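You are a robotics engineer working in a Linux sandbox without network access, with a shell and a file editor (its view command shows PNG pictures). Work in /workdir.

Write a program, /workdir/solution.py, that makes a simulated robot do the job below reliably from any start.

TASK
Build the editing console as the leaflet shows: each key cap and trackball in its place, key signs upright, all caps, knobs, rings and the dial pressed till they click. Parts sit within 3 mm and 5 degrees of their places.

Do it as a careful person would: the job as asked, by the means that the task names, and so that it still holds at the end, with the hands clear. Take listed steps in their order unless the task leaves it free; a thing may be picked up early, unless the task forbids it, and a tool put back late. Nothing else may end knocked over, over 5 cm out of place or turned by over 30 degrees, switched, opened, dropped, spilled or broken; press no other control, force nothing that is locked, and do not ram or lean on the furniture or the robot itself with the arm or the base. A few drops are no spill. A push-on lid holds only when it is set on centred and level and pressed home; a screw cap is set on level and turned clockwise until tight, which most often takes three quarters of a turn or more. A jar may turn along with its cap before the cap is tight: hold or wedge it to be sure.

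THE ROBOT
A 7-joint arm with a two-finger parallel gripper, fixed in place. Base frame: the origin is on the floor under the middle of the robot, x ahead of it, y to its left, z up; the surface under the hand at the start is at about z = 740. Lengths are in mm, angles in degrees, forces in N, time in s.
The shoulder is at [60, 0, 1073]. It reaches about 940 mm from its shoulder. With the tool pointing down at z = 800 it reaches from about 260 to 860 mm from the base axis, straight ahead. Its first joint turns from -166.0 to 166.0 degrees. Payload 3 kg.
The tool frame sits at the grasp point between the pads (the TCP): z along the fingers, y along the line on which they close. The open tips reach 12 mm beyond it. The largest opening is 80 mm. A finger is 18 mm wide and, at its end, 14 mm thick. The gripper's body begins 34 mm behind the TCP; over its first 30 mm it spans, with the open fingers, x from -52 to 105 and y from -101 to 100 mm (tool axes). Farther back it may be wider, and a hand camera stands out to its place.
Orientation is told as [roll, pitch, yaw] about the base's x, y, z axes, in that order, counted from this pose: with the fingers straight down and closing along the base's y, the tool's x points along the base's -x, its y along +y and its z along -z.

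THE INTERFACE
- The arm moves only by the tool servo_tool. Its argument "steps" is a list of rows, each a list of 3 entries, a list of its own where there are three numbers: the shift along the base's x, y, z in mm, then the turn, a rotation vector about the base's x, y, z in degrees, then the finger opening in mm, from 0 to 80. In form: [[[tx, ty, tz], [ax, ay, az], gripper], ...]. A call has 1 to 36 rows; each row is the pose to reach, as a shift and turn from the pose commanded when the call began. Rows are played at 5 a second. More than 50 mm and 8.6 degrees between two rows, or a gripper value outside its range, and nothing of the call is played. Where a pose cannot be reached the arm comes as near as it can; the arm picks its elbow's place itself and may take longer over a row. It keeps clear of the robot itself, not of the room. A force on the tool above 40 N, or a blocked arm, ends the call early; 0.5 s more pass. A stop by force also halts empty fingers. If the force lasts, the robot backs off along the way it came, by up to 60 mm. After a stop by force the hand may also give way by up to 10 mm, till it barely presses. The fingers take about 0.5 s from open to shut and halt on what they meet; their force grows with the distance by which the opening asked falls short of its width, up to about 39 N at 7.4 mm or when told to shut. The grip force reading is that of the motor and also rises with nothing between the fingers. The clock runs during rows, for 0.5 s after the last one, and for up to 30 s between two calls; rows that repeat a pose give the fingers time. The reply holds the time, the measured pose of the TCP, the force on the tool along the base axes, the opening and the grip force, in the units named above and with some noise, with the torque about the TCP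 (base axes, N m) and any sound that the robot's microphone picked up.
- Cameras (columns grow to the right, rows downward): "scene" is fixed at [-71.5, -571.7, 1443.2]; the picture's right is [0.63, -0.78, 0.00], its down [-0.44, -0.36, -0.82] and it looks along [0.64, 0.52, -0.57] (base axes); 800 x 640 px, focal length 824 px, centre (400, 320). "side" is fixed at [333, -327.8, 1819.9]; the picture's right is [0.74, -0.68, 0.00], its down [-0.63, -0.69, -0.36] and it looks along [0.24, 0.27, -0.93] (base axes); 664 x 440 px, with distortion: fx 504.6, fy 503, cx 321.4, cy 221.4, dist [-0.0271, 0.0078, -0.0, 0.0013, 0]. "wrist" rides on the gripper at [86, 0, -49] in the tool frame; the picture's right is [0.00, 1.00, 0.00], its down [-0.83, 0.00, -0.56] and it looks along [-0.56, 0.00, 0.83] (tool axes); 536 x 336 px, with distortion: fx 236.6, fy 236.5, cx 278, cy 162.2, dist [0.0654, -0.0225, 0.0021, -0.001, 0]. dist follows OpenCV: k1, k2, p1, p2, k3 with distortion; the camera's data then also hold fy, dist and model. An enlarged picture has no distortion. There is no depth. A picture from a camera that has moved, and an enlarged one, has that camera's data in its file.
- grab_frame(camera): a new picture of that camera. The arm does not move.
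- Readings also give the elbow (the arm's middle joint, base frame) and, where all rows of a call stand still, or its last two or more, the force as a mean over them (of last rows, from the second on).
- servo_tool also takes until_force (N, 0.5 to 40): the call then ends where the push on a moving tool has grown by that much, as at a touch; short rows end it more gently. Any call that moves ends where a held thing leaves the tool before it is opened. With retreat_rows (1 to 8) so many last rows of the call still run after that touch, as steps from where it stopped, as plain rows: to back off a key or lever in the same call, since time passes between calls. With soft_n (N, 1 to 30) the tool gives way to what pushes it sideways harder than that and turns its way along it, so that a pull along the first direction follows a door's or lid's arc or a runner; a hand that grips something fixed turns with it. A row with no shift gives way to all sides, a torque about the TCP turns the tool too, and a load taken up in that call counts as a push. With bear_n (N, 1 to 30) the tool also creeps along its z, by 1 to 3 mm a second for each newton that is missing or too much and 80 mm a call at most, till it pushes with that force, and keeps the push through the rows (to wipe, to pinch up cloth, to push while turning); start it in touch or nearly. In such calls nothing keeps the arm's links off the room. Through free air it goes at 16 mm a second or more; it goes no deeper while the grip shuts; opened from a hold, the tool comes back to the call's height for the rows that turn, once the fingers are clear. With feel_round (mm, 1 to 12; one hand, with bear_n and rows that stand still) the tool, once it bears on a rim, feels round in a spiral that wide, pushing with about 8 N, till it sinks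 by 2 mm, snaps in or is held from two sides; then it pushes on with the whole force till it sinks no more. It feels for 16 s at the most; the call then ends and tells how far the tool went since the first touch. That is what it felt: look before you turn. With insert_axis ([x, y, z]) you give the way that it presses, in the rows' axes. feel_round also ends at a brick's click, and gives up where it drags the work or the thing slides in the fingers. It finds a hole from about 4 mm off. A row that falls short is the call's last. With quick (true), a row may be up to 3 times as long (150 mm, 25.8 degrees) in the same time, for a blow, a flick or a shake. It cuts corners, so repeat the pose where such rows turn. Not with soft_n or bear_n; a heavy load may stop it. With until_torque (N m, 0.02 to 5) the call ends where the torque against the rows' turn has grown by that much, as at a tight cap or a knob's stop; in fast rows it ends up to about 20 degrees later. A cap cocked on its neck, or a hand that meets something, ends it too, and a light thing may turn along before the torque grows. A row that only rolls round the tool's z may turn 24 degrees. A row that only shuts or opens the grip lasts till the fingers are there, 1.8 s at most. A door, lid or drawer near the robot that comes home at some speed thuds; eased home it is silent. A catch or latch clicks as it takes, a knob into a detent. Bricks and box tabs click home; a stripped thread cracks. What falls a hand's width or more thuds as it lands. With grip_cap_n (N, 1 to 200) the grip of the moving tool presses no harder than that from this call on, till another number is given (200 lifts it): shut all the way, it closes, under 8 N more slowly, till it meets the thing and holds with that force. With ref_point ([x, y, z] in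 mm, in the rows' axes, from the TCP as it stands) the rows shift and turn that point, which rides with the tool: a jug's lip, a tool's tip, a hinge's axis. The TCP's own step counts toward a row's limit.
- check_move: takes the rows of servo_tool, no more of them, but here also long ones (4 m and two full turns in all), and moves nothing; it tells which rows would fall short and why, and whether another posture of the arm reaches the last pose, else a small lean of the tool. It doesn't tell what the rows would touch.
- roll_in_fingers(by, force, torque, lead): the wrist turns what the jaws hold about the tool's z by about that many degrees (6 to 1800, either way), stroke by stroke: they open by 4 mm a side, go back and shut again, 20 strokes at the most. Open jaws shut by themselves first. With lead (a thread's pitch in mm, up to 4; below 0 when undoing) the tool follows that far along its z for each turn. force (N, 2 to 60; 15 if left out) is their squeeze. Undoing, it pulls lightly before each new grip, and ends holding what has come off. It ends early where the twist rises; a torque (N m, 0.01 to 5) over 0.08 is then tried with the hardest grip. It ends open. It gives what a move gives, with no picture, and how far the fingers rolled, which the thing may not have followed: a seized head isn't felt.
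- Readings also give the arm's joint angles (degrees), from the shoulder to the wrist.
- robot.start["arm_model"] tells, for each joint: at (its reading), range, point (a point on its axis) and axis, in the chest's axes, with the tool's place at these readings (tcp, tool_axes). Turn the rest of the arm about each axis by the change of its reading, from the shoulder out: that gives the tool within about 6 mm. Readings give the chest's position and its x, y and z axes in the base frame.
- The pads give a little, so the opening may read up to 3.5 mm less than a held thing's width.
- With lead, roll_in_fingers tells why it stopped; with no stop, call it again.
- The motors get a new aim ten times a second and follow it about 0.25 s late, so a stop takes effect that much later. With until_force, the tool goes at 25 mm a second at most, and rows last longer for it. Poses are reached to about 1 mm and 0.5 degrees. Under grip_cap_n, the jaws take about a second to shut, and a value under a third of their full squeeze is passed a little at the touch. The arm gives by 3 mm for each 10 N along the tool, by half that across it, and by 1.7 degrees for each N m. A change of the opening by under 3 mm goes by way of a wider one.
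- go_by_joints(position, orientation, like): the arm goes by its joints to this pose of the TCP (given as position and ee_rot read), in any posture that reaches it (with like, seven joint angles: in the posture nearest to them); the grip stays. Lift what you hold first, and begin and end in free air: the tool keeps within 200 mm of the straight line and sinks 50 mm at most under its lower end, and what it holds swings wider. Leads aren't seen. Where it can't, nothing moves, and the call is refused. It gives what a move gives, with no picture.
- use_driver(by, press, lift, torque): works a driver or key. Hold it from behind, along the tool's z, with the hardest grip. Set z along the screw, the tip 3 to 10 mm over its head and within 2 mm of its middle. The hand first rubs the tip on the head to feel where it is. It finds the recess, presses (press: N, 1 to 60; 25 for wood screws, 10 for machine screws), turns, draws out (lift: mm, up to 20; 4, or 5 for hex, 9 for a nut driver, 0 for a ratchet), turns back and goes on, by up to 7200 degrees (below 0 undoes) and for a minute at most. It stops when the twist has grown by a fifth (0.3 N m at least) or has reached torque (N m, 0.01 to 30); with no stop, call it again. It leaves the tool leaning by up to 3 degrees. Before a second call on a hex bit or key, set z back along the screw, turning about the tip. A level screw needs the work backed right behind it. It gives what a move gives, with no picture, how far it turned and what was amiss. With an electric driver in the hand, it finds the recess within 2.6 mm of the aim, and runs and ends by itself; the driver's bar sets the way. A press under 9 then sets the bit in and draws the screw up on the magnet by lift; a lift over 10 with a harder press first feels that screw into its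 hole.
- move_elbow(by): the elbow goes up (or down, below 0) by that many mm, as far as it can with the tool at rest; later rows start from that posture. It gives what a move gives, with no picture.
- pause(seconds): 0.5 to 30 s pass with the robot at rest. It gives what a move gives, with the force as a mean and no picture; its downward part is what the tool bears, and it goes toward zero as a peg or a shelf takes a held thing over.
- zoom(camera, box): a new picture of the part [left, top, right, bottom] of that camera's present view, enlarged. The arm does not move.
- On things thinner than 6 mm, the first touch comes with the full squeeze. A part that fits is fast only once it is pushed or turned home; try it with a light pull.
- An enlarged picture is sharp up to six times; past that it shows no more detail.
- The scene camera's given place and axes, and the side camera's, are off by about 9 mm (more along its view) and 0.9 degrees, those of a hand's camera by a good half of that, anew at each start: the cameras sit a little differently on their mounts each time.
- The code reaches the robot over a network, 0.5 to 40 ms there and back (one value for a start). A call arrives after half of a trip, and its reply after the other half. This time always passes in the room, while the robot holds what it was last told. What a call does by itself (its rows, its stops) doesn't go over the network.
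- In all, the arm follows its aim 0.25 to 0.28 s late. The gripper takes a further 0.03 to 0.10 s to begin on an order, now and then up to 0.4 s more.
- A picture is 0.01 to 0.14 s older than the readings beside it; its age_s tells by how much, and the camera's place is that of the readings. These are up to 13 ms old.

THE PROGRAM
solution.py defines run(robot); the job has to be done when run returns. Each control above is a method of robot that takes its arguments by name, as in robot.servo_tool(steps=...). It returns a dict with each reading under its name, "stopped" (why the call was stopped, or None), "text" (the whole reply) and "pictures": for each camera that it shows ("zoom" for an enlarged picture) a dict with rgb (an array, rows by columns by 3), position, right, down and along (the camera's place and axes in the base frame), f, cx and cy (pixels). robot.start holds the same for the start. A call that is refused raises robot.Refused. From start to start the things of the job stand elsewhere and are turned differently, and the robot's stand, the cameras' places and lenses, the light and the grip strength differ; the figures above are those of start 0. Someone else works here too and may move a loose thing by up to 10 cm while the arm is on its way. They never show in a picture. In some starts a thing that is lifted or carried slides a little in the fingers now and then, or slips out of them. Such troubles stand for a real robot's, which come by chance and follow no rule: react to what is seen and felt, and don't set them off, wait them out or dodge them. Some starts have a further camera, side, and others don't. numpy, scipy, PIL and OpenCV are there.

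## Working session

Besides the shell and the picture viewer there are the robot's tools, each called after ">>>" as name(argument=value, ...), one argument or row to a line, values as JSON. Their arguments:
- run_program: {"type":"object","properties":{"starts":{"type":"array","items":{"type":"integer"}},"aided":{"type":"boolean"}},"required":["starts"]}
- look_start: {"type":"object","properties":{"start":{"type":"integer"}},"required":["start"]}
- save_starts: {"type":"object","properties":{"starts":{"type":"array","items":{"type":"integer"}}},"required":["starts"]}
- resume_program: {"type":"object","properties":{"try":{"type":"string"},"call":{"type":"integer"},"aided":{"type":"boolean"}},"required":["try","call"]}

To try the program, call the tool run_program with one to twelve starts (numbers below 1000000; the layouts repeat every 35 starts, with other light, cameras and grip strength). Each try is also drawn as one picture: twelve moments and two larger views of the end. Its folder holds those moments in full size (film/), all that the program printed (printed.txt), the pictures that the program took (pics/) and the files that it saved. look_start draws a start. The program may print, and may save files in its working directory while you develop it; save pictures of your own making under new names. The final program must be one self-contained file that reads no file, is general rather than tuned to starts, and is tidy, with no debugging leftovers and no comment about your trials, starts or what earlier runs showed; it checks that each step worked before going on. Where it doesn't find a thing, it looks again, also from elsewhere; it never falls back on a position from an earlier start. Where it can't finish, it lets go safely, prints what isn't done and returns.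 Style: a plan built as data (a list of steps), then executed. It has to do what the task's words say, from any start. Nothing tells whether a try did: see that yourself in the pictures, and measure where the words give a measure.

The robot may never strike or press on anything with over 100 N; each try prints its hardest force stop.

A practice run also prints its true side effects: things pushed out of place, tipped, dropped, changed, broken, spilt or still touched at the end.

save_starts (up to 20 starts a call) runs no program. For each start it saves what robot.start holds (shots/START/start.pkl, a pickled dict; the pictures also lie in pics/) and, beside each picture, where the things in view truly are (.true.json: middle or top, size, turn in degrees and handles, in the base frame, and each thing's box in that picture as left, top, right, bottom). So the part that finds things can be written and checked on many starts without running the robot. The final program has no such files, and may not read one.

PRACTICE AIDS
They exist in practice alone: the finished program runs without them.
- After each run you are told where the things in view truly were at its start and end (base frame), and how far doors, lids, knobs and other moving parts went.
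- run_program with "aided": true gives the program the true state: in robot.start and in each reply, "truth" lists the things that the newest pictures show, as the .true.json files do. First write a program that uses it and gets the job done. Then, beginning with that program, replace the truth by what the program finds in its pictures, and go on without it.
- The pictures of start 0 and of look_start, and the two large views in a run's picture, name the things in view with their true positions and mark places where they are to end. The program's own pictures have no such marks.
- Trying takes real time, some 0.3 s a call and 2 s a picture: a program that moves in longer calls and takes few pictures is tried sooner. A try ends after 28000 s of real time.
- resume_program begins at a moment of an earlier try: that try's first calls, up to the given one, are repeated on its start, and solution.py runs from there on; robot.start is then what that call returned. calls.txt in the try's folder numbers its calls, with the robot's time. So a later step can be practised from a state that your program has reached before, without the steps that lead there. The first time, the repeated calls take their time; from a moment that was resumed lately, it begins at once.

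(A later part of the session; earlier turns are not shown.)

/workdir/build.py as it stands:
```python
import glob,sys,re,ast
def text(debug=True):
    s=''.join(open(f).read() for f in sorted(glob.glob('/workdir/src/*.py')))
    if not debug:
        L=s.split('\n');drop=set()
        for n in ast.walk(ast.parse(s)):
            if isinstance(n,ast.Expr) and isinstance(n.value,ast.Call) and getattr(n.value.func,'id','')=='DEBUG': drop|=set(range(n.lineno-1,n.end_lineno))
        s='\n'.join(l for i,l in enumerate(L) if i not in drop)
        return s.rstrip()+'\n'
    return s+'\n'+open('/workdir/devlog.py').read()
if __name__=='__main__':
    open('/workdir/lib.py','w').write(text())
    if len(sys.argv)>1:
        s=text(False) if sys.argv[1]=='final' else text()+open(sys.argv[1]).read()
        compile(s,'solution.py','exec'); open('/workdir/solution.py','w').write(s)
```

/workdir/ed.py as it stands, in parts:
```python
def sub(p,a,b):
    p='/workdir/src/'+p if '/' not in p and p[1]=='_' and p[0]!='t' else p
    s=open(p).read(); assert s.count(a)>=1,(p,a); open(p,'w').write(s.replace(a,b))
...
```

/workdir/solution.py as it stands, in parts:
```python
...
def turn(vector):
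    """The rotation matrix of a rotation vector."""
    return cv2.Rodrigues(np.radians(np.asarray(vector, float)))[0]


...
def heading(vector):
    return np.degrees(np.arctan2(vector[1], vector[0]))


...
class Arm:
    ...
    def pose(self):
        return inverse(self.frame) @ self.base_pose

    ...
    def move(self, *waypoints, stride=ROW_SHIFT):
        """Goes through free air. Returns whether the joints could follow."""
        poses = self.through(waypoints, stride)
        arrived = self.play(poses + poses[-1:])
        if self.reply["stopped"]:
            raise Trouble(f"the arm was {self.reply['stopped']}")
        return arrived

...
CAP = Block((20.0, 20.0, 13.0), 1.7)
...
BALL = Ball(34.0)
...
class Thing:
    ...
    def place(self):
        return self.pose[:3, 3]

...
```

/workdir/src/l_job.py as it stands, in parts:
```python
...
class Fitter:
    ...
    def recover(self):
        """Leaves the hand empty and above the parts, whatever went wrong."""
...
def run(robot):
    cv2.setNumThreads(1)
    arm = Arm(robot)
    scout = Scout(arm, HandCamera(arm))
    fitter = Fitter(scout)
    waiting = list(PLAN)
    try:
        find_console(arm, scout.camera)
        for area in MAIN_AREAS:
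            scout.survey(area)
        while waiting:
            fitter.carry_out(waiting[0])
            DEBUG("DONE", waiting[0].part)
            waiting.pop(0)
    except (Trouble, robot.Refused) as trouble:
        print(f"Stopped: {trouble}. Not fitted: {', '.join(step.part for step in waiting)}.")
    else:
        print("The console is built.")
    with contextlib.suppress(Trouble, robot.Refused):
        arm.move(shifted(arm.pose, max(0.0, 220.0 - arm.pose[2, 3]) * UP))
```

```bash
cd /workdir && for s in 70 71 72 73 74 75; do echo "== $s"; grep -E '\] (DROP|is <(black|grey|white) ball)' runs/031_start$s/log.txt | grep ball | cut -c1-70; done; grep -B2 -A3 'DROP black ball' runs/031_start71/log.txt | cut -c1-260
```

```text
== 70
[479] is <black ball [  59.2 -387.6   17. ] tilt 0 yaw 0 s=0.73 c=0.3>
[485] DROP black ball [  30.34 -251.96   86.83]
[495] is <black ball [ -69.  -285.2   26. ] tilt 0 yaw 0 s=0.79 c=0.4>
[512] is <grey ball [-176.1 -255.4   17. ] tilt 0 yaw 0 s=0.62 c=0.1> 
[518] DROP grey ball [-174.36 -258.23   85.53]
[529] is <grey ball [-174.3 -258.6   17. ] tilt 0 yaw -0 s=0.71 c=0.2>
[604] is <white ball [  88.4 -369.6   17. ] tilt 0 yaw 0 s=0.94 c=0.4>
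[610] DROP white ball [-49.15 -30.43  87.43]
== 71
[343] is <black ball [ 170.7 -290.2   26. ] tilt 0 yaw -0 s=0.70 c=0.4
[351] DROP black ball [  5.18  18.49 109.92]
[477] is <white ball [-173.8  -61.7   17. ] tilt 0 yaw -0 s=0.90 c=0.2
[506] is <grey ball [-246.9  -73.8   17. ] tilt 0 yaw 0 s=0.71 c=0.2> 
== 72
[347] is <black ball [ 157.6 -345.5   26. ] tilt 0 yaw -0 s=0.52 c=0.5
[353] DROP black ball [  90.17 -196.13  109.37]
[472] is <black ball [  86. -179.   26.] tilt 0 yaw -0 s=0.56 c=0.3> T
[490] is <grey ball [  77.  -316.7   26. ] tilt 0 yaw -0 s=0.75 c=0.4>
[496] DROP grey ball [  13.96 -137.75   86.57]
[506] is <grey ball [  12.5 -132.4   53.8] tilt 0 yaw 0 s=0.69 c=0.1> 
[522] is <white ball [  79. -390.   17.] tilt 0 yaw 0 s=0.88 c=0.4> Tr
[528] DROP white ball [  50.6  -313.54   84.37]
[538] is <white ball [  56.2 -322.6   26. ] tilt 0 yaw 0 s=0.93 c=0.7>
== 73
[394] is <black ball [-186.1  -74.2   17. ] tilt 0 yaw 0 s=0.83 c=0.3>
[401] DROP black ball [-137.65   -7.52   85.47]
[411] is <black ball [-146.5  -15.3   17. ] tilt 0 yaw -0 s=0.69 c=0.3
[427] is <grey ball [ 100.5 -209.8   26. ] tilt 0 yaw -0 s=0.76 c=0.5>
[433] DROP grey ball [  37.   -101.4   109.87]
[470] is <white ball [-208.9 -173.6   17. ] tilt 0 yaw 0 s=0.93 c=0.1>
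[590] is <white ball [-208.8 -173.6   17. ] tilt 0 yaw -0 s=0.90 c=0.1
== 74
[469] is <black ball [-207.2 -248.7   17. ] tilt 0 yaw 0 s=0.74 c=0.2>
[477] DROP black ball [-123.94  -59.8    85.48]
[488] is <black ball [-129.8  -71.6   17. ] tilt 0 yaw 0 s=0.77 c=0.3>
[506] is <grey ball [-162.7 -345.7   17. ] tilt 0 yaw -0 s=0.69 c=0.2>
[513] DROP grey ball [-143.7  -278.01   85.38]
[524] is <grey ball [-144.7 -291.7   17. ] tilt 0 yaw 0 s=0.72 c=0.2> 
[541] is <white ball [  98.5 -285.7   26. ] tilt 0 yaw 0 s=0.93 c=0.5>
[548] DROP white ball [-48.46 -32.15  88.18]
[558] is <white ball [-49.3 -33.4  43.7] tilt 0 yaw -0 s=0.83 c=0.1> T
[568] DROP ball ring [-49.96 117.15  85.38]
== 75
[433] is <black ball [ 173.3 -324.6   26. ] tilt 0 yaw -0 s=0.60 c=0.5
[440] DROP black ball [ 106.22 -190.14  109.95]
[449] is <black ball [ 116.  -206.7   26. ] tilt 0 yaw 0 s=0.70 c=0.3>
[467] is <grey ball [  15.7 -398.6   17. ] tilt 0 yaw -0 s=0.68 c=0.3>
[475] DROP grey ball [   9.98 -343.57   86.85]
[505] is <white ball [148.3 -38.9  26. ] tilt 0 yaw -0 s=0.88 c=0.7> T
[634] is <white ball [148.6 -38.8  26.1] tilt 0 yaw 0 s=0.78 c=0.7> Tr
[350]    > check every row is in reach
[351]    > servo_tool 31 [-164.4  307.5   77.6]  t 450.40 [620.3, -61.3, 850.1] [0.2, -4.5, -14.9] F [-0.8, -0.1, -0.7] w 44.60 0.00 q [-4.2, 21.4, -1.9, 127.8, 0.6, 26.4, 8.4]  
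[351] DROP black ball [  5.18  18.49 109.92]
[352]    > servo_tool 1 [0. 0. 0.]  t 451.40 [620.4, -61.3, 850.2] [0.3, -4.5, -14.9] F [-0.4, 0.1, -0.6] w 0.00 17.60 q [-4.2, 21.4, -1.9, 127.7, 0.6, 26.4, 8.4]  {'mean force': [-0.05, -0.19, -0.07]}
[352] TROUBLE the drop
[353]    > servo_tool 7 [-44.8 119.  207.7]  t 453.30 [574.8, 57.2, 1058.2] [-0.3, 10.1, -0.2] F [0.0, 1.0, -0.4] w 80.00 0.10 q [2.5, 1.4, 3.6, 116.9, 0.8, 71.8, 6.0]  {'heard': 'thud, thud'}
```

```bash
cd /workdir && python3 build.py final && wc solution.py && awk 'length>120{print FILENAME": "FNR": "length}' solution.py; python3 -m pyflakes solution.py 2>&1 | head; grep -n -i 'debug\|KEEP(\|SAY(\|open(\|truth\|trial\|start ' solution.py | head -30; cat src/c_view.py src/d_console.py
```

```text
 1881 11411 94183 solution.py
solution.py: 1222: 121
solution.py: 1317: 121
solution.py: 1599: 124
solution.py: 1753: 122
python3.13: No module named pyflakes
1436:        start = self.arm.pose
1504:        planner, start = self.planner(), self.arm.pose
1721:        planner, load, start = self.scout.planner(), self.load, self.arm.pose
# ---------------------------------------------------------------- pictures

def camera_pose(picture):
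    u, _, vt = np.linalg.svd(np.array([picture["right"], picture["down"], picture["along"]], float).T)
    return pose_of(picture["position"], u @ vt)


def sample(image, pixels):
    """The image's values at an array of pixel positions."""
    pixels = np.asarray(pixels, np.float32)
    flat = pixels.reshape(-1, pixels.shape[-2], 2)
    values = cv2.remap(image, flat, None, cv2.INTER_LINEAR, borderMode=cv2.BORDER_REPLICATE)
    return values.reshape(pixels.shape[:-1] + image.shape[2:])


class View:
    """A picture with the pose of its camera."""

    DIRECTIONS = 12

    def __init__(self, picture, pose, screens=()):
        self.rgb = np.asarray(picture["rgb"], np.float32)
        self.pose, self.eye = pose, pose[:3, 3]
        self.focal = np.array([picture["f"], picture.get("fy", picture["f"])])
        self.centre = np.array([picture["cx"], picture["cy"]]) - 0.5
        self.dist = picture.get("dist")
        self.size = np.array(self.rgb.shape[1::-1])
        self.screens = screens

    def project(self, points):
        local = (np.asarray(points, float) - self.eye) @ self.pose[:3, :3]
        flat = local[..., :2] / np.maximum(local[..., 2:], 1e-3)
        if self.dist is not None:
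            k1, k2, p1, p2 = self.dist[:4]
            x, y = np.moveaxis(np.clip(flat, -3.0, 3.0), -1, 0)
            r2 = np.minimum(x * x + y * y, 2.5)
            gain = 1 + k1 * r2 + k2 * r2 * r2
            flat = np.stack([x * gain + 2 * p1 * x * y + p2 * (r2 + 2 * x * x),
                             y * gain + 2 * p2 * x * y + p1 * (r2 + 2 * y * y)], axis=-1)
        return flat * self.focal + self.centre

    def inside(self, pixels, margin=1.0):
        return np.all((pixels >= margin) & (pixels <= self.size - 1 - margin), axis=-1)

    def shows(self, points, margin=1.0):
        return self.inside(self.project(points), margin)

    def colours(self, points):
        return sample(self.rgb, self.project(points))

    def scale(self, point):
        """Pixels per mm at this point."""
        return self.focal[0] / max((point - self.eye) @ self.pose[:3, 2], 1.0)

    def hides(self, points):
        """Which of the points lie behind one of the screens, boxes given by their pose and half size."""
        hidden = np.zeros(points.shape[:-1], bool)
        for pose, half in self.screens:
            eye = apply(inverse(pose), self.eye)
            rays = (points - self.eye) @ pose[:3, :3] + 1e-9
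            low, high = (-half - eye) / rays, (half - eye) / rays
            enter, leave = np.minimum(low, high).max(axis=-1), np.maximum(low, high).min(axis=-1)
            hidden |= (enter < leave) & (enter > 0.0) & (enter < 1.0)
        return hidden

    @cached_property
    def edge_tensor(self):
        """The products xx, xy and yy of the picture's gradients, summed over brightness and colour."""
        red, green, blue = cv2.split(cv2.GaussianBlur(self.rgb, (0, 0), 0.8))
        level = cv2.GaussianBlur(self.rgb.mean(axis=-1), (0, 0), 4.0) + 25.0
        tensor = 0.0
        for channel in ((red + green + blue) / 3, 0.8 * (red - green), 0.8 * ((red + green) / 2 - blue)):
            x, y = (cv2.Scharr(channel, cv2.CV_32F, *order) / (32 * level) for order in ((1, 0), (0, 1)))
            tensor = tensor + np.dstack([x * x, x * y, y * y])
        return tensor

    @cached_property
    def edge_floor(self):
        """The squared gradient below which there is only grain or shading."""
        return 3.0 * np.percentile(self.edge_tensor[::3, ::3, ::2].sum(axis=-1), 35) + 0.006 ** 2

    def edges_across(self, tensor, nx, ny):
        """The strength of edges that have this normal, and how clear they are (0 to 1)."""
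        xx, xy, yy = np.moveaxis(tensor, -1, 0)
        across = np.maximum(xx * nx * nx + 2 * xy * nx * ny + yy * ny * ny, 0.0)
        along = np.maximum(xx + yy - across, 0.0)
        return np.sqrt(across), across / (across + 5 * along + self.edge_floor)

    @cached_property
    def edge_layers(self):
        """For each direction of the normal, how clear an edge lies at or next to each pixel."""
        layers = []
        for nx, ny, _ in circle(np.arange(self.DIRECTIONS) * np.pi / self.DIRECTIONS).tolist():
            strength, clarity = self.edges_across(self.edge_tensor, nx, ny)
            step = np.rint((ny, nx)).astype(int)
            crest = strength >= np.maximum(np.roll(strength, step, (0, 1)), np.roll(strength, -step, (0, 1)))
            layers.append(cv2.GaussianBlur(cv2.dilate(np.float32(clarity * crest), None), (0, 0), 0.6))
        return np.array(layers)

    def busyness(self, points):
        """How many of the points lie on edges, not counting those of one prevailing direction."""
        x, y = np.clip(np.rint(self.project(points).reshape(-1, 2)), 0, self.size - 1).astype(int).T
        return np.median((self.edge_layers[:, y, x] > 0.55).reshape(4, -1).sum(axis=1))

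    def seen_from(self, frame):
        """The same view with its poses told in another frame."""
        view = copy.copy(self)
        view.pose = inverse(frame) @ self.pose
        view.eye = view.pose[:3, 3]
        view.screens = [(inverse(frame) @ pose, half) for pose, half in self.screens]
        return view

    def reduced(self, factor):
        size = np.rint(self.size * min(factor, 1.0)).astype(int)
        (f, fy), (cx, cy) = np.array([self.focal, self.centre + 0.5]) * size / self.size
        rgb = cv2.resize(self.rgb, size.tolist(), interpolation=cv2.INTER_AREA)
        return View({"rgb": rgb, "f": f, "fy": fy, "cx": cx, "cy": cy, "dist": self.dist}, self.pose, self.screens)


class HandCamera:
    """Takes pictures with the wrist camera and corrects the camera poses that come with them."""

    def __init__(self, arm):
        self.arm = arm
        self.whole = arm.robot.start["pictures"].get("wrist") or self.picture()
        self.given_mount = inverse(arm.base_pose) @ camera_pose(self.whole)
        self.base_shift, self.base_turn = np.zeros(3), np.eye(3)
        self.correction = np.eye(4)

    @property
    def mount(self):
        """The camera's pose in the tool frame."""
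        return self.given_mount @ self.correction

    def picture(self, points=None):
        """The whole picture, or an enlarged one that covers the points."""
        if points is None:
            return self.arm.robot.grab_frame(camera="wrist")["pictures"]["wrist"]
        view = View(self.whole, self.arm.pose @ self.mount)
        pixels = np.clip(view.project(np.reshape(points, (-1, 3))), 0, view.size)
        half = np.maximum(np.ptp(pixels, axis=0) / 2, view.size / 12)
        middle = np.clip((pixels.min(axis=0) + pixels.max(axis=0)) / 2, half, view.size - half)
        box = [int(round(edge)) for edge in (*(middle - half), *(middle + half))]
        return self.arm.robot.zoom(camera="wrist", box=box)["pictures"]["zoom"]

    def given_pose(self, picture):
        """The picture's camera pose, brought into line with the arm's readings."""
        pose = camera_pose(picture)
        return inverse(self.arm.frame) @ pose_of(pose[:3, 3] + self.base_shift, self.base_turn @ pose[:3, :3])

    def view(self, points=None, screens=()):
        picture = self.picture(points)
        return View(picture, self.given_pose(picture) @ self.correction, screens)

    def tool_pose(self, eye, rotation):
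        """The tool pose of this orientation that has the camera at the eye."""
        return pose_of(eye - rotation @ self.mount[:3, 3], rotation)

    def match_readings(self, pictures, base_poses):
        """Finds the steady offsets between the camera poses in the pictures and the tool poses read with them."""
        def misfit(x):
            mount = self.given_mount @ pose_of(x[:3], turn(x[3:6]))
            pairs = [(camera_pose(picture), tool @ mount) for picture, tool in zip(pictures, base_poses)]
            return np.ravel([(given[:3, 3] + x[6:9] - read[:3, 3],
                              3.0 * turn_vector(turn(x[9:]) @ given[:3, :3] @ read[:3, :3].T))
                             for given, read in pairs])

        x = least_squares(misfit, np.zeros(12)).x
        self.given_mount = self.given_mount @ pose_of(x[:3], turn(x[3:6]))
        self.base_shift, self.base_turn = x[6:9], turn(x[9:])


# ---------------------------------------------------------------- finding the console

CALIBRATION_VIEWS = (  # the camera's place, the tool's yaw and its lean
    ((40, 63, 270), 0, (0, 25, 0)), ((-40, 210, 220), 0, (0, 0, 0)), ((-30, 150, 200), -65, (-20, 0, 0)),
    ((-110, 63, 175), 0, (0, -22, 0)), ((-50, 63, 170), 0, (0, 8, 0)), ((-70, -110, 220), 0, (0, 0, 0)),
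    ((-30, -90, 170), 0, (28, 0, 0)), ((0, -100, 200), 75, (0, 0, 0)), ((110, 20, 215), 150, (0, 0, 0)))


def match_board(view, shoulder):
    """Looks for the dark console on its wooden board. Returns the likeness and the bench frame."""
    cell = 6.0
    steps = np.arange(-1350.0, 1350.0, cell)
    plane = grid(shoulder[0] + steps, shoulder[1] + steps, (BOARD_TOP + PANEL_TOP) / 2)
    seen = view.shows(plane).astype(np.float32)[..., None]
    log = np.log(view.colours(plane) + 10.0)
    looks = np.stack([log.mean(axis=-1), 1.5 * (log[..., 0] - log[..., 2])], axis=-1) * seen
    around = cv2.blur(looks, (61, 61)) / (cv2.blur(seen, (61, 61))[..., None] + 1e-3)
    looks = np.clip(looks - around, -0.6, 0.6) * seen
    square = grid(*[np.arange(-72, 73) * cell] * 2, 0.0)
    outward = plane[..., :2] - shoulder[:2]
    best = (-1.0, np.eye(4))
    for yaw in range(0, 360, 4):
        local = square @ turn_z(yaw)
        console = within(CONSOLE, local)
        wood = within(BOARD, local) & ~console
        table = within(BOARD, local, 30.0) & ~within(BOARD, local)
        console, wood, table = (area.astype(np.float32) / area.sum() for area in (console, wood, table))
        likeness = (cv2.filter2D(looks[..., 0], -1, wood - console)
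                    + cv2.filter2D(looks[..., 1], -1, 2 * wood - console - table)) / 3
        likeness[(unit(outward) @ turn_z(yaw)[:2, 0] < 0.3) | (length(outward) > 850.0)] = -1.0
        at = np.unravel_index(likeness.argmax(), likeness.shape)
        if likeness[at] > best[0]:
            best = (likeness[at], pose_of((*plane[at][:2], 0.0), turn_z(yaw)))
    return best


def match_bars(view, reach, yaws=(0.0,)):
    """Looks for the ten colour bars near their expected place. Returns their contrast and their offset, a pose."""
    cell = 0.5
    count = int(2 * reach / cell) + 1
    corner = COLOUR_BARS.min(axis=0)[:2] - reach - 15.0
    axes = [np.arange(low, high + reach + 15.0, cell) for low, high in zip(corner, COLOUR_BARS.max(axis=0))]
    best = (-np.inf, np.eye(4))
    for yaw in yaws:
        plane = grid(*axes, PANEL_TOP) @ turn_z(yaw).T
        strip = cv2.blur(np.log(view.colours(plane).max(axis=-1) + 10.0), (34, 5))
        contrast = strip - np.maximum(np.roll(strip, 8, axis=0), np.roll(strip, -8, axis=0))
        contrast = np.minimum(contrast, 2 * strip - np.roll(strip, 18, axis=1) - np.roll(strip, -18, axis=1))
        contrast *= cv2.erode(view.shows(plane).astype(np.uint8), np.ones((21, 41), np.uint8))
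        starts = np.rint((COLOUR_BARS[:, :2] - reach - corner) / cell).astype(int)
        total = np.mean([np.sqrt(np.maximum(contrast[i:i + count, j:j + count], 0.0)) for i, j in starts], axis=0)
        at = np.unravel_index(total.argmax(), total.shape)
        if total[at] > best[0]:
            best = (total[at], pose_of(rotation=turn_z(yaw)) @ pose_of((*(np.array(at) * cell - reach), 0.0)))
    return best


def bar_pixel(view, frame, middle):
    """Where the picture shows the middle of a colour bar, or None."""
    for across, half, half_along, reach in ((1, 9.1, 0.6, 6.5), (0, 2.0, 7.0, 1.8), (1, 9.1, 0.8, 1.4)):
        steps = np.arange(-reach, reach, 0.05)
        edges = []
        for side in (-half, half):
            patch = grid(side + steps, np.linspace(-half_along, half_along, 15), 0.0)
            points = apply(frame, middle + (patch[..., [1, 0, 2]] if across else patch))
            if not view.shows(points).all():
                return None
            profile = gaussian_filter1d(view.colours(points).mean(axis=1), 4.0, axis=0, order=1, mode="nearest")
            slope = length(profile)
            weight = np.maximum(slope - 0.6 * slope.max(), 0.0)
            if slope.max() < 0.4 or weight[0] > 0 or weight[-1] > 0:
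                return None
            edges.append(side + weight @ steps / weight.sum())
        if abs(edges[1] - edges[0] - 2 * half) > 0.4 + 0.15 * half:
            return None
        middle = middle + np.mean(edges) * np.eye(3)[across]
    return view.project(apply(frame, middle))


def adjust(camera, sightings):
    """The camera correction and the console's offset that best explain the sighted bars, and the error in pixels."""
    spread = np.array([10.0, 10.0, 15.0, 1.0, 1.0, 1.0, 30.0, 30.0, 5.0, 3.0])
    given = [camera.given_pose(picture) for picture, _, _ in sightings]

    def poses(x):
        return pose_of(x[:3], turn(x[3:6])), pose_of(x[6:9], turn_z(x[9]))

    def misfit(x):
        correction, offset = poses(x)
        errors = [0.3 * x / spread]
        for pose, (picture, bars, pixels) in zip(given, sightings):
            local = apply(inverse(pose @ correction) @ offset, bars)
            centre = np.array([picture["cx"], picture["cy"]]) - 0.5
            errors.append(np.ravel(local[:, :2] / local[:, 2:] * picture["f"] + centre - pixels))
        return np.concatenate(errors)

    fit = least_squares(misfit, least_squares(misfit, np.zeros(10)).x, loss="cauchy", f_scale=0.3)
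    DEBUG("calibration", fit.x.round(2), np.median(np.abs(fit.fun)).round(3), [len(s[1]) for s in sightings])
    return *poses(fit.x), np.median(np.abs(fit.fun))


def calibrate(arm, camera):
    """Finds the exact bench frame and the camera's seat on its mount from several views of the colour bars."""
    sightings, readings, offset = [], [], np.eye(4)
    cover = np.concatenate([COLOUR_BARS + (x, y, 0.0) for x in (-14.0, 14.0) for y in (-22.0, 22.0)])
    for eye, yaw, lean in CALIBRATION_VIEWS:
        pose = camera.tool_pose(np.array(eye, float), tool_rotation(yaw, lean))
        if arm.spare_reach(pose) < 0:
            continue
        arm.move(pose)
        picture = camera.picture(apply(offset, cover))
        view = View(picture, inverse(offset) @ camera.given_pose(picture) @ camera.correction)
        slip = match_bars(view, 16.0)[1]
        pixels = [(bar, bar_pixel(view, slip, bar)) for bar in COLOUR_BARS]
        pixels = [(bar, pixel) for bar, pixel in pixels if pixel is not None]
        if len(pixels) >= 4:
            sightings.append((picture, *map(np.array, zip(*pixels))))
            readings.append(arm.base_pose)
            camera.correction, offset, _ = adjust(camera, sightings)
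    if len(sightings) >= 6:
        camera.match_readings([picture for picture, _, _ in sightings], readings)
        camera.correction, offset, error = adjust(camera, sightings)
        DEBUG("kept", pickle.dump((sightings, readings, arm.frame, [camera.given_pose(s[0]) for s in sightings]), open("calib.pkl", "wb")))
        if error < 0.5:
            arm.frame = arm.frame @ offset
            return True
    camera.correction = np.eye(4)
    return False


def console_guesses(arm, camera):
    """Yields likely bench frames: from the first pictures, then from new ones taken from other places."""
    home = arm.base_pose
    pictures = list(arm.robot.start["pictures"].values())
    table = pose_of((0.0, 0.0, TABLE_HEIGHT))
    for swing in (None, 0.0, 30.0, -30.0, 60.0, -60.0):
        if swing is not None:
            arm.frame = table
            bearing = heading(home[:3, 3]) + swing
            arm.move(pose_of(turn_z(bearing) @ (480.0, 0.0, 380.0), tool_rotation(bearing)))
            pictures = [camera.picture(), arm.robot.grab_frame(camera="scene")["pictures"]["scene"]]
        matches = [match_board(View(picture, inverse(table) @ camera_pose(picture)), arm.base_shoulder)
                   for picture in pictures]
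        for likeness, frame in sorted(matches, key=lambda match: -match[0]):
            DEBUG("board", likeness, frame[:2, 3], heading(frame[:, 0]))
            if likeness > 0.28:
                yield table @ frame


def find_console(arm, camera):
    """Makes the bench frame the arm's working frame."""
    for frame in console_guesses(arm, camera):
        arm.frame = frame
        arm.move(camera.tool_pose(COLOUR_BARS.mean(axis=0) + (-127.0, 0.0, 315.0), tool_rotation(0.0)))
        contrast, offset = match_bars(camera.view(grid((-60.0, 130.0), (-90.0, 215.0), PANEL_TOP)),
                                      60.0, np.arange(-8.0, 8.1, 1.0))
        DEBUG("bars", contrast, offset[:2, 3], heading(offset[:, 0]))
        if contrast > 0.5:
            arm.frame = frame @ offset
            if calibrate(arm, camera):
                return
    raise Trouble("the console was not found")


def console_drift(view, drift):
    """The console's pose on the bench, from a view of its colour bars and its last known pose."""
    drift = drift @ match_bars(view.seen_from(drift), 16.0, np.arange(-5.0, 5.1, 1.0))[1]
    sighted = [(bar, pixel) for bar in COLOUR_BARS if (pixel := bar_pixel(view, drift, bar)) is not None]
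    if len(sighted) < 5:
        return None
    bars, pixels = map(np.array, zip(*sighted))

    def moved(x):
        return drift @ pose_of((*x[:2], 0.0), turn_z(x[2]))

    return moved(least_squares(lambda x: np.ravel(view.project(apply(moved(x), bars)) - pixels), np.zeros(3),
                               loss="soft_l1", f_scale=0.3).x)
```

```bash
cd /workdir && cat src/f_fit.py src/h_looks.py src/i_search.py
```

```text
# ---------------------------------------------------------------- fitting shapes to pictures

def pictured_outline(shape, pose, view, density):
    """The outline's points, with their pixels, their normals in the picture and their weights."""
    points, directions, weights = shape.outline(apply(inverse(pose), view.eye), density)
    placed = apply(pose, points)
    pixels = view.project(placed)
    along = unit(view.project(placed + 0.1 * directions @ pose[:3, :3].T) - pixels)
    return points, pixels, along[:, ::-1] * (1.0, -1.0), weights


def seen_outline(shape, pose, view, density):
    """As much of the pictured outline as the view shows."""
    outline = pictured_outline(shape, pose, view, density)
    seen = view.inside(outline[1], 2.0) & ~view.hides(apply(pose, outline[0]))
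    return [column[seen] for column in outline]


def nearest_edges(view, pixels, normals, reach):
    """How far along each normal the clearest edge of that direction lies, and how clear it is (0 to 1)."""
    steps = np.linspace(-reach, reach, 2 * int(np.clip(2 * reach, 4, 24)) + 1)
    tensor = sample(view.edge_tensor, pixels[:, None] + steps[:, None] * normals[:, None])
    strength, clarity = view.edges_across(tensor, normals[:, :1], normals[:, 1:])
    peaks = np.zeros_like(strength, bool)
    peaks[:, 1:-1] = (strength[:, 1:-1] >= strength[:, :-2]) & (strength[:, 1:-1] > strength[:, 2:])
    best = np.clip((peaks * clarity * np.sqrt(strength) * np.exp(-(steps / reach) ** 2)).argmax(axis=1),
                   1, len(steps) - 2)
    rows = np.arange(len(pixels))
    before, at, after = (strength[rows, best + k] for k in (-1, 0, 1))
    fraction = np.clip(0.5 * (after - before) / np.maximum(2 * at - before - after, 1e-9), -0.5, 0.5)
    return steps[best] + fraction * (steps[1] - steps[0]), (clarity * peaks)[rows, best]


def refine(shape, pose, views, reaches=(3.0, 2.0, 1.5, 1.0, 0.7, 0.5), freedom=(1, 1, 1, 1, 1, 1)):
    """Moves the shape until its outline lies on the edges in the views. Freedom: three shifts, three turns."""
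    free = np.flatnonzero(freedom)
    for reach in reaches:
        matrix, vector = 0.02 * np.eye(len(free)), np.zeros(len(free))
        for view in views:
            points, pixels, normals, weights = seen_outline(shape, pose, view, 3)
            if len(points) == 0:
                continue
            scale = view.scale(pose[:3, 3])
            offsets, clarity = nearest_edges(view, pixels, normals, max(reach * scale, 1.5))
            arms = points @ pose[:3, :3].T
            moved = view.project((arms + pose[:3, 3])[:, None] + 0.01 * np.eye(3)) - pixels[:, None]
            by_shift = np.einsum("nkp,np->nk", moved, normals) / (0.01 * scale)
            slopes = np.c_[by_shift, np.cross(arms, by_shift) / shape.radius][:, free]
            errors = offsets / scale
            weights = weights * clarity * min(scale, 6.0) / (1 + (errors / (0.5 * reach)) ** 2)
            matrix += slopes.T @ (slopes * weights[:, None])
            vector += slopes.T @ (errors * weights)
        step = np.zeros(6)
        step[free] = np.linalg.solve(matrix + 0.002 * np.trace(matrix) * np.eye(len(free)), vector)
        pose = pose_of(pose[:3, 3] + step[:3], turn(np.degrees(step[3:] / shape.radius)) @ pose[:3, :3])
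    return pose


def support(shape, pose, view):
    """The share of the outline that lies on edges in the view; edges of one direction alone count for little."""
    points, pixels, normals, weights = seen_outline(shape, pose, view, 3)
    if len(points) < 20:
        return 0.0
    tolerance = 0.7 + 0.35 * view.scale(pose[:3, 3])
    offsets, clarity = nearest_edges(view, pixels, normals, 1.6 * tolerance)
    weights = weights * (circle(np.arange(6) * np.pi / 6)[:, :2] @ normals.T) ** 4
    shares = weights @ (clarity * np.exp(-0.5 * (offsets / tolerance) ** 2)) / (weights.sum(axis=1) + 1e-6)
    return float(np.sqrt(shares.mean() * shares.min()))


class Scan:
    """Tries a shape's outline at many places that lie close together."""

    def __init__(self, views, places):
        self.places, self.middle = places, places.mean(axis=0)
        self.views = []
        for view in views:
            spots = np.rint(view.project(places)).astype(int) @ (1, view.size[0])
            self.views.append((view, view.project(self.middle), *np.unique(spots, return_inverse=True)))

    def likeness(self, shape, rotation):
        total = 0.0
        for view, centre, spots, spot_of_place in self.views:
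            _, pixels, normals, weights = pictured_outline(shape, pose_of(self.middle, rotation), view, 1)
            layers = np.rint(heading(normals.T) * View.DIRECTIONS / 180.0).astype(int) % View.DIRECTIONS
            offsets = np.rint(pixels - centre).astype(int) @ (1, view.size[0]) + layers * view.size.prod()
            share = view.edge_layers.take(spots[:, None] + offsets, mode="clip") @ (weights / weights.sum())
            total = total + np.sqrt(share)[spot_of_place]
        return (total / len(self.views)) ** 2

    def best(self, shape, rotations, count=1):
        """The likeliest few of the rotations, each as its likeness and its pose at the best place."""
        table = np.array([self.likeness(shape, rotation) for rotation in rotations])
        return [(table[k].max(), pose_of(self.places[table[k].argmax()], rotations[k]))
                for k in np.argsort(-table.max(axis=1))[:count]]


# ---------------------------------------------------------------- colours and signs

FLOOR_TINTS = {0.0: (1.0, 1.0, 1.0), BOARD_TOP: (1.28, 1.09, 0.9), PANEL_TOP: (0.49, 0.5, 0.54)}
PARTS = {  # each part's shape, and its colour as a share of the table's
    "green cap": (CAP, (0.43, 1.03, 0.54)), "red cap": (CAP, (1.29, 0.41, 0.41)),
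    "yellow cap": (CAP, (1.47, 1.34, 0.37)), "blue cap": (CAP, (0.39, 0.61, 1.42)),
    "purple cap": (CAP, (0.82, 0.46, 1.21)), "brown cap": (CAP, (0.85, 0.57, 0.46)),
    "orange cap": (CAP, (1.46, 0.81, 0.34)), "white cap": (CAP, (1.5, 1.51, 1.65)),
    "teal cap": (CAP, (0.34, 1.04, 1.14)), "pink cap": (CAP, (1.47, 0.93, 1.22)),
    "black ball": (BALL, (0.28, 0.27, 0.27)), "grey ball": (BALL, (0.76, 0.76, 0.8)),
    "white ball": (BALL, (1.27, 1.25, 1.26)), "knob": (KNOB, (0.37, 0.36, 0.4)),
    "ball ring": (BALL_RING, (1.32, 1.34, 1.52)), "shuttle ring": (SHUTTLE_RING, (0.39, 0.39, 0.44)),
    "dial": (DIAL, (1.08, 1.08, 1.23))}
LETTERS = {  # each letter's width, and its stroke as x, y, x, y, ...
    "A": (72, (10, 64, 36, 5, 62, 64, 54, 46, 18, 46)),
    "C": (72, (61, 18, 53, 9, 39, 5, 19, 13, 11, 35, 19, 56, 39, 64, 53, 60, 62, 50)),
    "D": (72, (14, 6, 38, 6, 55, 14, 62, 35, 55, 55, 38, 63, 14, 63, 14, 6)),
    "I": (28, (14, 5, 14, 64)),
    "K": (72, (14, 5, 14, 64, 14, 45, 57, 5, 32, 30, 60, 64)),
    "M": (83, (14, 64, 14, 5, 20, 5, 42, 64, 63, 5, 69, 5, 69, 64)),
    "N": (72, (14, 64, 14, 5, 58, 64, 58, 5)),
    "O": (78, (39, 5, 19, 13, 11, 35, 19, 56, 39, 64, 59, 56, 67, 35, 59, 13, 39, 5)),
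    "R": (72, (14, 64, 14, 6, 48, 6, 59, 14, 59, 28, 48, 37, 14, 37, 42, 37, 60, 64)),
    "T": (61, (6, 6, 55, 6, 30, 6, 30, 64)),
    "U": (72, (14, 5, 14, 46, 21, 60, 36, 64, 51, 60, 58, 46, 58, 5))}
WORDS = {"green cap": "IN", "red cap": "OUT", "yellow cap": "CUT", "blue cap": "MARK", "purple cap": "UNDO"}
SYMBOLS = {  # on a face of 240 units: arrowheads as their base and tip, and bars as their two sides
    "brown cap": ([(185, 82)], [(54, 82)]), "orange cap": ([(119, 41), (191, 117)], []),
    "white cap": ([(75, 184)], []), "teal cap": ([(48, 125), (121, 198)], []), "pink cap": ([(56, 158)], [(159, 186)])}
LIGHT_MARKS = ("green cap", "red cap", "blue cap", "purple cap", "brown cap", "teal cap")
HOLE = "hole"
OVERTURN = pose_of(rotation=np.diag([1.0, -1.0, -1.0]))


def tint_of(thing, views):
    """The thing's colour as a share of the table's colour in the same light."""
    shape = thing.shape
    spokes = circle(np.arange(40) * np.pi / 20)
    inside = apply(thing.pose, spokes * 0.8 * shape.radius if shape in RINGS else 0.75 * shape.skin)
    around = np.concatenate([thing.place + spokes * (shape.span + gap) for gap in (5.0, 10.0, 16.0)])
    around[:, 2] = floor_height(around)
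    floors = np.array([FLOOR_TINTS[height] for height in around[:, 2]])
    return np.mean([np.median(view.colours(inside), axis=0) / (np.median(view.colours(around) / floors, axis=0) + 1.0)
                    for view in views], axis=0)


def colour_misfits(thing, views):
    """For each part of the thing's shape, how far the thing's colour is from it; up to about 1 is usual."""
    seen = np.log(tint_of(thing, views) + 0.2)
    misfits = {}
    for name, (shape, tint) in PARTS.items():
        if shape is thing.shape:
            known = np.log(np.add(tint, 0.2))
            shade = np.mean(seen - known)
            misfits[name] = np.hypot(length(seen - known - shade) / (0.09 + 0.3 * known.std()),
                                     shade / (0.6 if shape in (BALL_RING, DIAL) else 0.22))
    return misfits


@cache
def drawn_mark(name):
    """The inner 16 mm of a face with a cap's sign or with a hole, at 4 pixels per mm."""
    face = np.zeros((240, 240), np.uint8)
    if name in WORDS:
        widths = [LETTERS[letter][0] for letter in WORDS[name]]
        size = min(1.13, 173.0 / sum(widths))
        for k, letter in enumerate(WORDS[name]):
            stroke = np.reshape(LETTERS[letter][1], (-1, 2)) + (sum(widths[:k]) - sum(widths) / 2, -36.0)
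            cv2.polylines(face, [np.int32(120.5 + size * stroke)], False, 255, round(13 * size))
    elif name in SYMBOLS:
        for base, tip in SYMBOLS[name][0]:
            cv2.fillPoly(face, [np.int32([(base, 65), (base, 174), (tip, 120)])], 255)
        for left, right in SYMBOLS[name][1]:
            face[65:175, left:right] = 255
    else:
        cv2.circle(face, (120, 120), 42, 255, -1)
    mark = cv2.GaussianBlur(cv2.resize(np.float32(face), (80, 80), interpolation=cv2.INTER_AREA), (0, 0), 0.8)
    return mark[8:-8, 8:-8] * (1 if name in LIGHT_MARKS else -1)


def unshaded(image, seen):
    """The seen part of an image, less its gradual changes."""
    weight = np.float32(seen)
    shading = cv2.GaussianBlur(image * weight, (0, 0), 10.0) / (cv2.GaussianBlur(weight, (0, 0), 10.0) + 1e-6)
    return (image - shading) * weight


def top_faces(shape, pose, views):
    """The inner 18 mm of the shape's top, with its x pointing up, and the part of it that is in sight, per view."""
    steps = np.arange(8.875, -9.0, -0.25)
    points = apply(pose, grid(steps, steps, shape.height / 2))
    faces = []
    for view in views:
        seen = view.shows(points) & ~view.hides(points - 5.0 * UP)
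        if unit(view.eye - pose[:3, 3]) @ pose[:3, 2] > 0.35 and seen.mean() > 0.4:
            face = np.sqrt(view.colours(points)).mean(axis=-1)
            faces.append((unshaded(cv2.GaussianBlur(face, (0, 0), 0.7), seen), seen))
    return faces


def mark_likeness(faces, name, quarter_turns=0):
    """How well the faces show the mark, turned anticlockwise by so many quarters."""
    mark = np.rot90(drawn_mark(name), quarter_turns)
    return np.mean([cv2.matchTemplate(face, unshaded(mark, seen[4:-4, 4:-4]), cv2.TM_CCOEFF_NORMED).max()
                    for face, seen in faces] or [0.0])


def read_sign(pose, views, misfits):
    """The likeness, the name and the true pose of a cap with this top, or with this top turned by quarters."""
    faces = top_faces(CAP, pose, views)
    readings = [(mark_likeness(faces, name, k), name, pose @ pose_of(rotation=turn_z(90.0 * k)))
                for name in misfits if misfits[name] < min(misfits.values()) + 1.5 for k in range(4)]
    return max(readings, key=lambda reading: reading[0] - 0.1 * misfits[reading[1]])


# ---------------------------------------------------------------- finding parts in pictures

def attitudes(shape, tilts, step):
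    """Rotations of the shape that are tilted by these angles and about a step apart otherwise."""
    if shape is BALL:
        return [np.eye(3)]
    rotations = []
    for tilt in tilts:
        count = max(1, 4 * round(90.0 * np.sin(np.radians(tilt)) / step))
        for bearing in np.arange(count) * 360.0 / count:
            for spin in np.arange(0.0, 90.0, step) if shape is CAP else (0.0,):
                rotations.append(turn_z(bearing) @ turn((0.0, tilt, 0.0)) @ turn_z(spin))
    return rotations


@cache
def ways_to_lie(shape, at_a_step, propped=False):
    """Heights of the shape's middle with its rotations: flat or on a board's edge, on its side, and propped up."""
    flat = attitudes(shape, (0.0, 180.0) if shape is BALL_RING else (0.0,), 15.0)
    if shape is BALL:
        return [(shape.radius, flat)]
    if at_a_step:
        tilt = 370.0 / shape.radius
        flat += attitudes(shape, (tilt,), min(1.5 * tilt, 30.0))
    sideways = [turn_z(bearing) @ turn((0.0, 90.0, 0.0)) for bearing in range(0, 180, 15)]
    ways = [(shape.height / 2, flat), (shape.width / 2, sideways)]
    for tilt in range(0, 76, 15) if propped else ():
        height = -(shape.skin @ turn((0.0, tilt, 0.0))[2]).min() + 14.0 * (tilt == 0)
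        ways.append((height, attitudes(shape, (tilt,), 22.5 if shape is CAP else 15.0)))
    return ways


def fit(shape, pose, views, **options):
    pose = refine(shape, pose, views, **options)
    return Thing(shape, pose, support=np.mean([support(shape, pose, view) ** 0.5 for view in views]) ** 2)


def credit(thing):
    """The thing's support, weighed by how well its shape shows, and less if it is on its side, as parts seldom are."""
    stance = 1.0 if abs(thing.pose[2, 2]) > 0.6 else 0.85 if thing.shape in (CAP, KNOB) else 0.7
    return thing.support * stance * {BALL: 0.86, DIAL: 1.15}.get(thing.shape, 1.0)


def overlap(one, other):
    """Whether two things share so much room that only one of them can be there."""
    apart = length(one.place - other.place)
    return apart < one.shape.span + other.shape.span and (
        apart < 8.0 or min(one.distance(other.skin).min(), other.distance(one.skin).min()) < -3.5)


def can_lie_there(thing, obstacles):
    """Whether the thing rests on something, or sits on a place that is meant for its shape."""
    return abs(obstacles.clearance(thing.skin, 5.0)) < 3.5 or any(
        PARTS[step.part][0] is thing.shape and -2.0 < thing.place[2] - step.place[2] < 14.0
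        and length(thing.place[:2] - step.place[:2]) < 3.0 for step in PLAN)


def spot_parts(views, area, obstacles, lost_shape):
    """What may be parts within a rectangle of the bench, going by outline and colour. A lost one may lie anyhow."""
    edges = [np.linspace(low, high, int(np.ceil((high - low) / 48.0)) + 1) for low, high in (area[:2], area[2:])]
    for (x0, x1), (y0, y1) in itertools.product(*map(itertools.pairwise, edges)):
        around = grid(np.arange(x0 - 15.0, x1 + 15.0), np.arange(y0 - 15.0, y1 + 15.0), 15.0)
        if min(view.busyness(around) for view in views) < 15.0:
            continue
        floors = floor_height(around)
        levels = np.unique(np.r_[floors.ravel(), floors.min() + 4.5 * (np.ptp(floors) > 0)])
        if floors.max() == PANEL_TOP:
            levels = np.r_[levels, PANEL_TOP + 5.0, PANEL_TOP - 10.0]
        plane = grid(np.arange(x0, x1, 0.9), np.arange(y0, y1, 0.9), 0.0).reshape(-1, 3)
        for shape in PART_SHAPES:
            for height, rotations in ways_to_lie(shape, len(levels) > 1, shape is lost_shape):
                scan = Scan(views, np.concatenate([plane + (level + height) * UP for level in levels]))
                likeness, pose = scan.best(shape, rotations)[0]
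                if likeness > 0.42 and (BARE_BENCH.clearance(pose[None, :3, 3], 5.0) > 2.0):
                    thing = fit(shape, pose, views, reaches=(2.5, 2.0, 1.5, 1.0))
                    if not can_lie_there(thing, obstacles):  # depth is what far views tell least well
                        thing = fit(shape, pose, views, reaches=(1.5, 1.0), freedom=(1, 1, 0, 0, 0, 1))
                    thing.misfits = colour_misfits(thing, views)
                    if credit(thing) > 0.33 and min(thing.misfits.values()) < 2.0 and can_lie_there(thing, obstacles):
                        yield thing


def pin_down(thing, views, obstacles):
    """The best fit of the thing's shape near its supposed pose in close views, or None."""
    shape = thing.shape
    coarse = [view.reduced(26.0 / (shape.span + 4.0) / view.scale(thing.place)) for view in views]
    steps = np.arange(-7.0, 7.1, 1.0)
    scan = Scan(coarse, thing.place + np.array(list(itertools.product(steps, repeat=3))))
    poses = [thing.pose] + [pose for _, rotations in ways_to_lie(shape, True)
                            for _, pose in scan.best(shape, rotations, 2)]
    best = None
    for thorough in (False, True):
        if thorough:
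            poses = [pose for _, pose in scan.best(shape, attitudes(shape, range(10, 91, 10), 13.0), 12)]
        for pose in poses:
            found = fit(shape, refine(shape, pose, coarse, (2.5, 2.0, 1.5)), views, reaches=(1.5, 1.0, 0.7, 0.5))
            if can_lie_there(found, obstacles) and (best is None or found.support > best.support):
                best = found
        if best and best.support > (0.55 if abs(best.pose[2, 2]) > 0.995 else 0.8):
            break
    if best and (shape is BALL or abs(best.pose[2, 2]) > (0.985 if shape is DIAL else 0.997)):
        best.pose = pose_of(best.place, turn(-lean_of(best.pose[:3, 2] * np.sign(best.pose[2, 2]))) @ best.pose[:3, :3])
        best = fit(shape, best.pose, views, reaches=(0.7, 0.5), freedom=(1, 1, 1, 0, 0, shape is CAP))
    if best and not within(CONSOLE, best.place):
        best.pose = shifted(best.pose, -BARE_BENCH.clearance(best.skin) * UP)
    return best


def recognise(thing, views, obstacles, names):
    """Which of the named parts' shapes close views show at a supposed part's place, in its pose; or None."""
    shapes = [shape for shape in PART_SHAPES if any(PARTS[name][0] is shape for name in names)]
    fits = [pin_down(thing, views, obstacles) if thing.shape in shapes else None]
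    if fits[0] is None or fits[0].support < 0.72:
        foot = np.r_[thing.place[:2], thing.skin[:, 2].min()]
        fits += [pin_down(Thing(shape, pose_of(foot + shape.height / 2 * UP)), views, obstacles)
                 for shape in shapes if shape is not thing.shape]
    DEBUG("shapes", [round(f.support, 2) if f else None for f in fits])
    return max((found for found in fits if found and credit(found) > 0.43), default=None,
               key=lambda found: found.support + credit(found) - 0.1 * min(colour_misfits(found, views).values()))


def identify(thing, views, names):
    """Gives the thing one of the names and finds which way up it is. Returns whether the views leave no doubt."""
    thing.misfits = {name: misfit for name, misfit in colour_misfits(thing, views).items() if name in names}
    if thing.name in thing.misfits and within(CONSOLE, thing.place):  # the glossy panel is a poor gauge of colour
        thing.misfits[thing.name] *= 0.5
    thing.name = min(thing.misfits, key=thing.misfits.get)
    poses = sorted((thing.pose, thing.pose @ OVERTURN), key=lambda pose: -pose[2, 2])
    if thing.shape is BALL_RING:
        poses.sort(key=lambda pose: -sum(support(thing.shape, pose, view) for view in views))
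    if thing.shape in (BALL, *RINGS):
        thing.pose = poses[0]
        return True
    faces = [top_faces(thing.shape, pose, views) for pose in poses]
    holes = np.array([mark_likeness(side, HOLE) for side in faces])
    if thing.shape is not CAP:
        thing.pose = poses[np.argmax([0.3 - hole if side else 0.0 for side, hole in zip(faces, holes)])]
        DEBUG("holes", holes)
        return holes.max() > 0.5 or all(faces) or thing.pose[2, 2] > 0.6
    signs, names, poses = zip(*(read_sign(pose, views, thing.misfits) for pose in poses))
    votes = np.maximum(signs, 0.3) - np.maximum(holes, 0.3)
    top = np.argmax(votes)
    thing.name, thing.pose = names[top], poses[top]
    DEBUG("sign", names, np.array(signs), holes)
    return max(signs[top], holes[1 - top]) > 0.6 and np.ptp(votes) > 0.08


def pose_in_hand(part, view):
    """Where a held part sits between the pads. Its supposed pose stands unless the view speaks against it."""
    shape, freedom, reaches = part.shape, (1, 1, 1, 0, part.shape is not BALL, 0), (1.0, 0.7, 0.5, 0.4)
    near = max((fit(shape, shifted(part.pose, z * UP), [view], reaches=reaches, freedom=(0, 1, 1, 0, 0, 0))
                for z in (-0.8, 0.8)), key=lambda thing: thing.support)
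    coarse = [view.reduced(40.0 / (shape.span + 4.0) / view.scale(part.place))]
    rotations = [turn((0.0, pitch, 0.0)) @ part.pose[:3, :3] for pitch in ((0,) if shape is BALL else range(-40, 41, 4))]
    ray = unit((part.place - view.eye) * (1, 0, 1))
    across = np.arange(-14.0, 14.1, 0.4)[:, None] * np.cross(ray, (0.0, 1.0, 0.0))
    guesses = [guess for depth in range(-12, 13, 2)
               for guess in Scan(coarse, part.place + depth * ray + across).best(shape, rotations, 3)]
    fits = [fit(shape, refine(shape, pose, coarse, (1.5, 1.0), freedom), [view], reaches=reaches, freedom=freedom)
            for _, pose in sorted(guesses, key=lambda guess: -guess[0])[:12]]

    def belief(thing):
        change = length((thing.place - part.place)[::2]) + 0.2 * angle_between(thing.pose[:3, 2], part.pose[:3, 2])
        return thing.support + 0.1 * (thing is near) - 0.008 * change

    best = max([near, *fits], key=belief)
    slid = best.support > 0.3 and (best is not near or abs(best.place[2] - part.place[2]) > 1.5)
    DEBUG("in hand", *[f"{t.place - part.place} {wrapped(pitch_of(t.pose) - pitch_of(part.pose)):.1f} s={t.support:.2f};" for t in (near, max(fits, key=belief))], "SLID" if slid else "", KEEP("held", part, [view]))
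    return pose_of(best.place * (1, 0, 1), best.pose[:3, :3]) if slid else part.pose
```

```bash
cd /workdir && awk 'length>120{print FNR": "$0}' solution.py; tail -5 runs/031_start72/calls.txt | cut -c1-300; ls runs/031_start72 runs/031_start72/film; python3 - <<'E'
import ast,collections,re
s=open('solution.py').read(); t=ast.parse(s)
words=collections.Counter(re.findall(r'[A-Za-z_]\w*',re.sub(r'""".*?"""|#.*','',s)))
names=set()
for n in ast.walk(t):
    if isinstance(n,(ast.FunctionDef,ast.ClassDef)): names.add(n.name)
    if isinstance(n,ast.Name) and isinstance(n.ctx,ast.Store): names.add(n.id)
    if isinstance(n,ast.Attribute) and isinstance(n.ctx,ast.Store): names.add(n.attr)
    if isinstance(n,ast.alias): names.add(n.asname or n.name)
    if isinstance(n,ast.arg): names.add(n.arg)
print([n for n in names if words[n]<2])
for f in ast.walk(t):
    if isinstance(f,ast.FunctionDef):
        st={n.id for n in ast.walk(f) if isinstance(n,ast.Name) and isinstance(n.ctx,ast.Store)}|{a.arg for a in f.args.args}
        ld={n.id for n in ast.walk(f) if isinstance(n,ast.Name) and isinstance(n.ctx,ast.Load)}
        if st-ld-{'_','self'}: print(f.name, st-ld-{'_','self'})
E
```

```text
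1222:     rotations = [turn((0.0, pitch, 0.0)) @ part.pose[:3, :3] for pitch in ((0,) if shape is BALL else range(-40, 41, 4))]
1317:     """Yields hand attitudes for a part, the turn that the closing fingers give it, and whether they take it squarely."""
1599:                 and (part.shape is BALL or pose[2, 2] > 0.98) and (part.shape is not CAP or abs(heading(pose[:, 0])) < 4.0))
1753:         """Brings the load over its place. Returns the tool pose that seats it, or None if it is not held fit for that."""
663 838.9 s servo_tool
664 840.2 s servo_tool
665 841.1 s servo_tool
666 841.1 s zoom
667 842.4 s servo_tool
runs/031_start72:
calib.pkl
calls.txt
film
film.png
kept.pkl
log.txt
pics
printed.txt
solution.py

runs/031_start72/film:
00_0s.png
01_40s.png
02_65s.png
03_102s.png
04_146s.png
05_207s.png
06_259s.png
07_361s.png
08_496s.png
09_651s.png
10_723s.png
11_842s.png
['run']
```

```bash
cd /workdir && python3 - <<'E'
from ed import *
sub('i_search.py','''    rotations = [turn((0.0, pitch, 0.0)) @ part.pose[:3, :3] for pitch in ((0,) if shape is BALL else range(-40, 41, 4))]
''','''    pitches = (0,) if shape is BALL else range(-40, 41, 4)
    rotations = [turn((0.0, pitch, 0.0)) @ part.pose[:3, :3] for pitch in pitches]
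''')
sub('j_hand.py','"""Yields hand attitudes for a part, the turn that the closing fingers give it, and whether they take it squarely."""','"""Yields hand attitudes, each with the turn that the closing fingers give the part and whether it is square."""')
sub('k_eyes.py','''                and (part.shape is BALL or pose[2, 2] > 0.98) and (part.shape is not CAP or abs(heading(pose[:, 0])) < 4.0))''','''                and (part.shape is BALL or pose[2, 2] > 0.98)
                and (part.shape is not CAP or abs(heading(pose[:, 0])) < 4.0))''')
sub('l_job.py','"""Brings the load over its place. Returns the tool pose that seats it, or None if it is not held fit for that."""','"""Brings the load over its place. Returns the tool pose that seats it, or None if the hold does not serve."""')
sub('l_job.py','''    with contextlib.suppress(Trouble, robot.Refused):
        arm.move(shifted''','''    with contextlib.suppress(Trouble, robot.Refused):
        fitter.recover()
        arm.move(shifted''')
E
python3 build.py final && awk 'length>120{print FNR": "$0}' solution.py; tail -25 solution.py; md5sum solution.py; cp solution.py /tmp/final_A.py; cp -r src /tmp/src_A
```

```text
                reason = str(trouble)
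                self.recover()
        raise Trouble(reason)


def run(robot):
    cv2.setNumThreads(1)
    arm = Arm(robot)
    scout = Scout(arm, HandCamera(arm))
    fitter = Fitter(scout)
    waiting = list(PLAN)
    try:
        find_console(arm, scout.camera)
        for area in MAIN_AREAS:
            scout.survey(area)
        while waiting:
            fitter.carry_out(waiting[0])
            waiting.pop(0)
    except (Trouble, robot.Refused) as trouble:
        print(f"Stopped: {trouble}. Not fitted: {', '.join(step.part for step in waiting)}.")
    else:
        print("The console is built.")
    with contextlib.suppress(Trouble, robot.Refused):
        fitter.recover()
        arm.move(shifted(arm.pose, max(0.0, 220.0 - arm.pose[2, 3]) * UP))
b3a54fdb6ad0e8a12b0b92aa7828880f  solution.py
```

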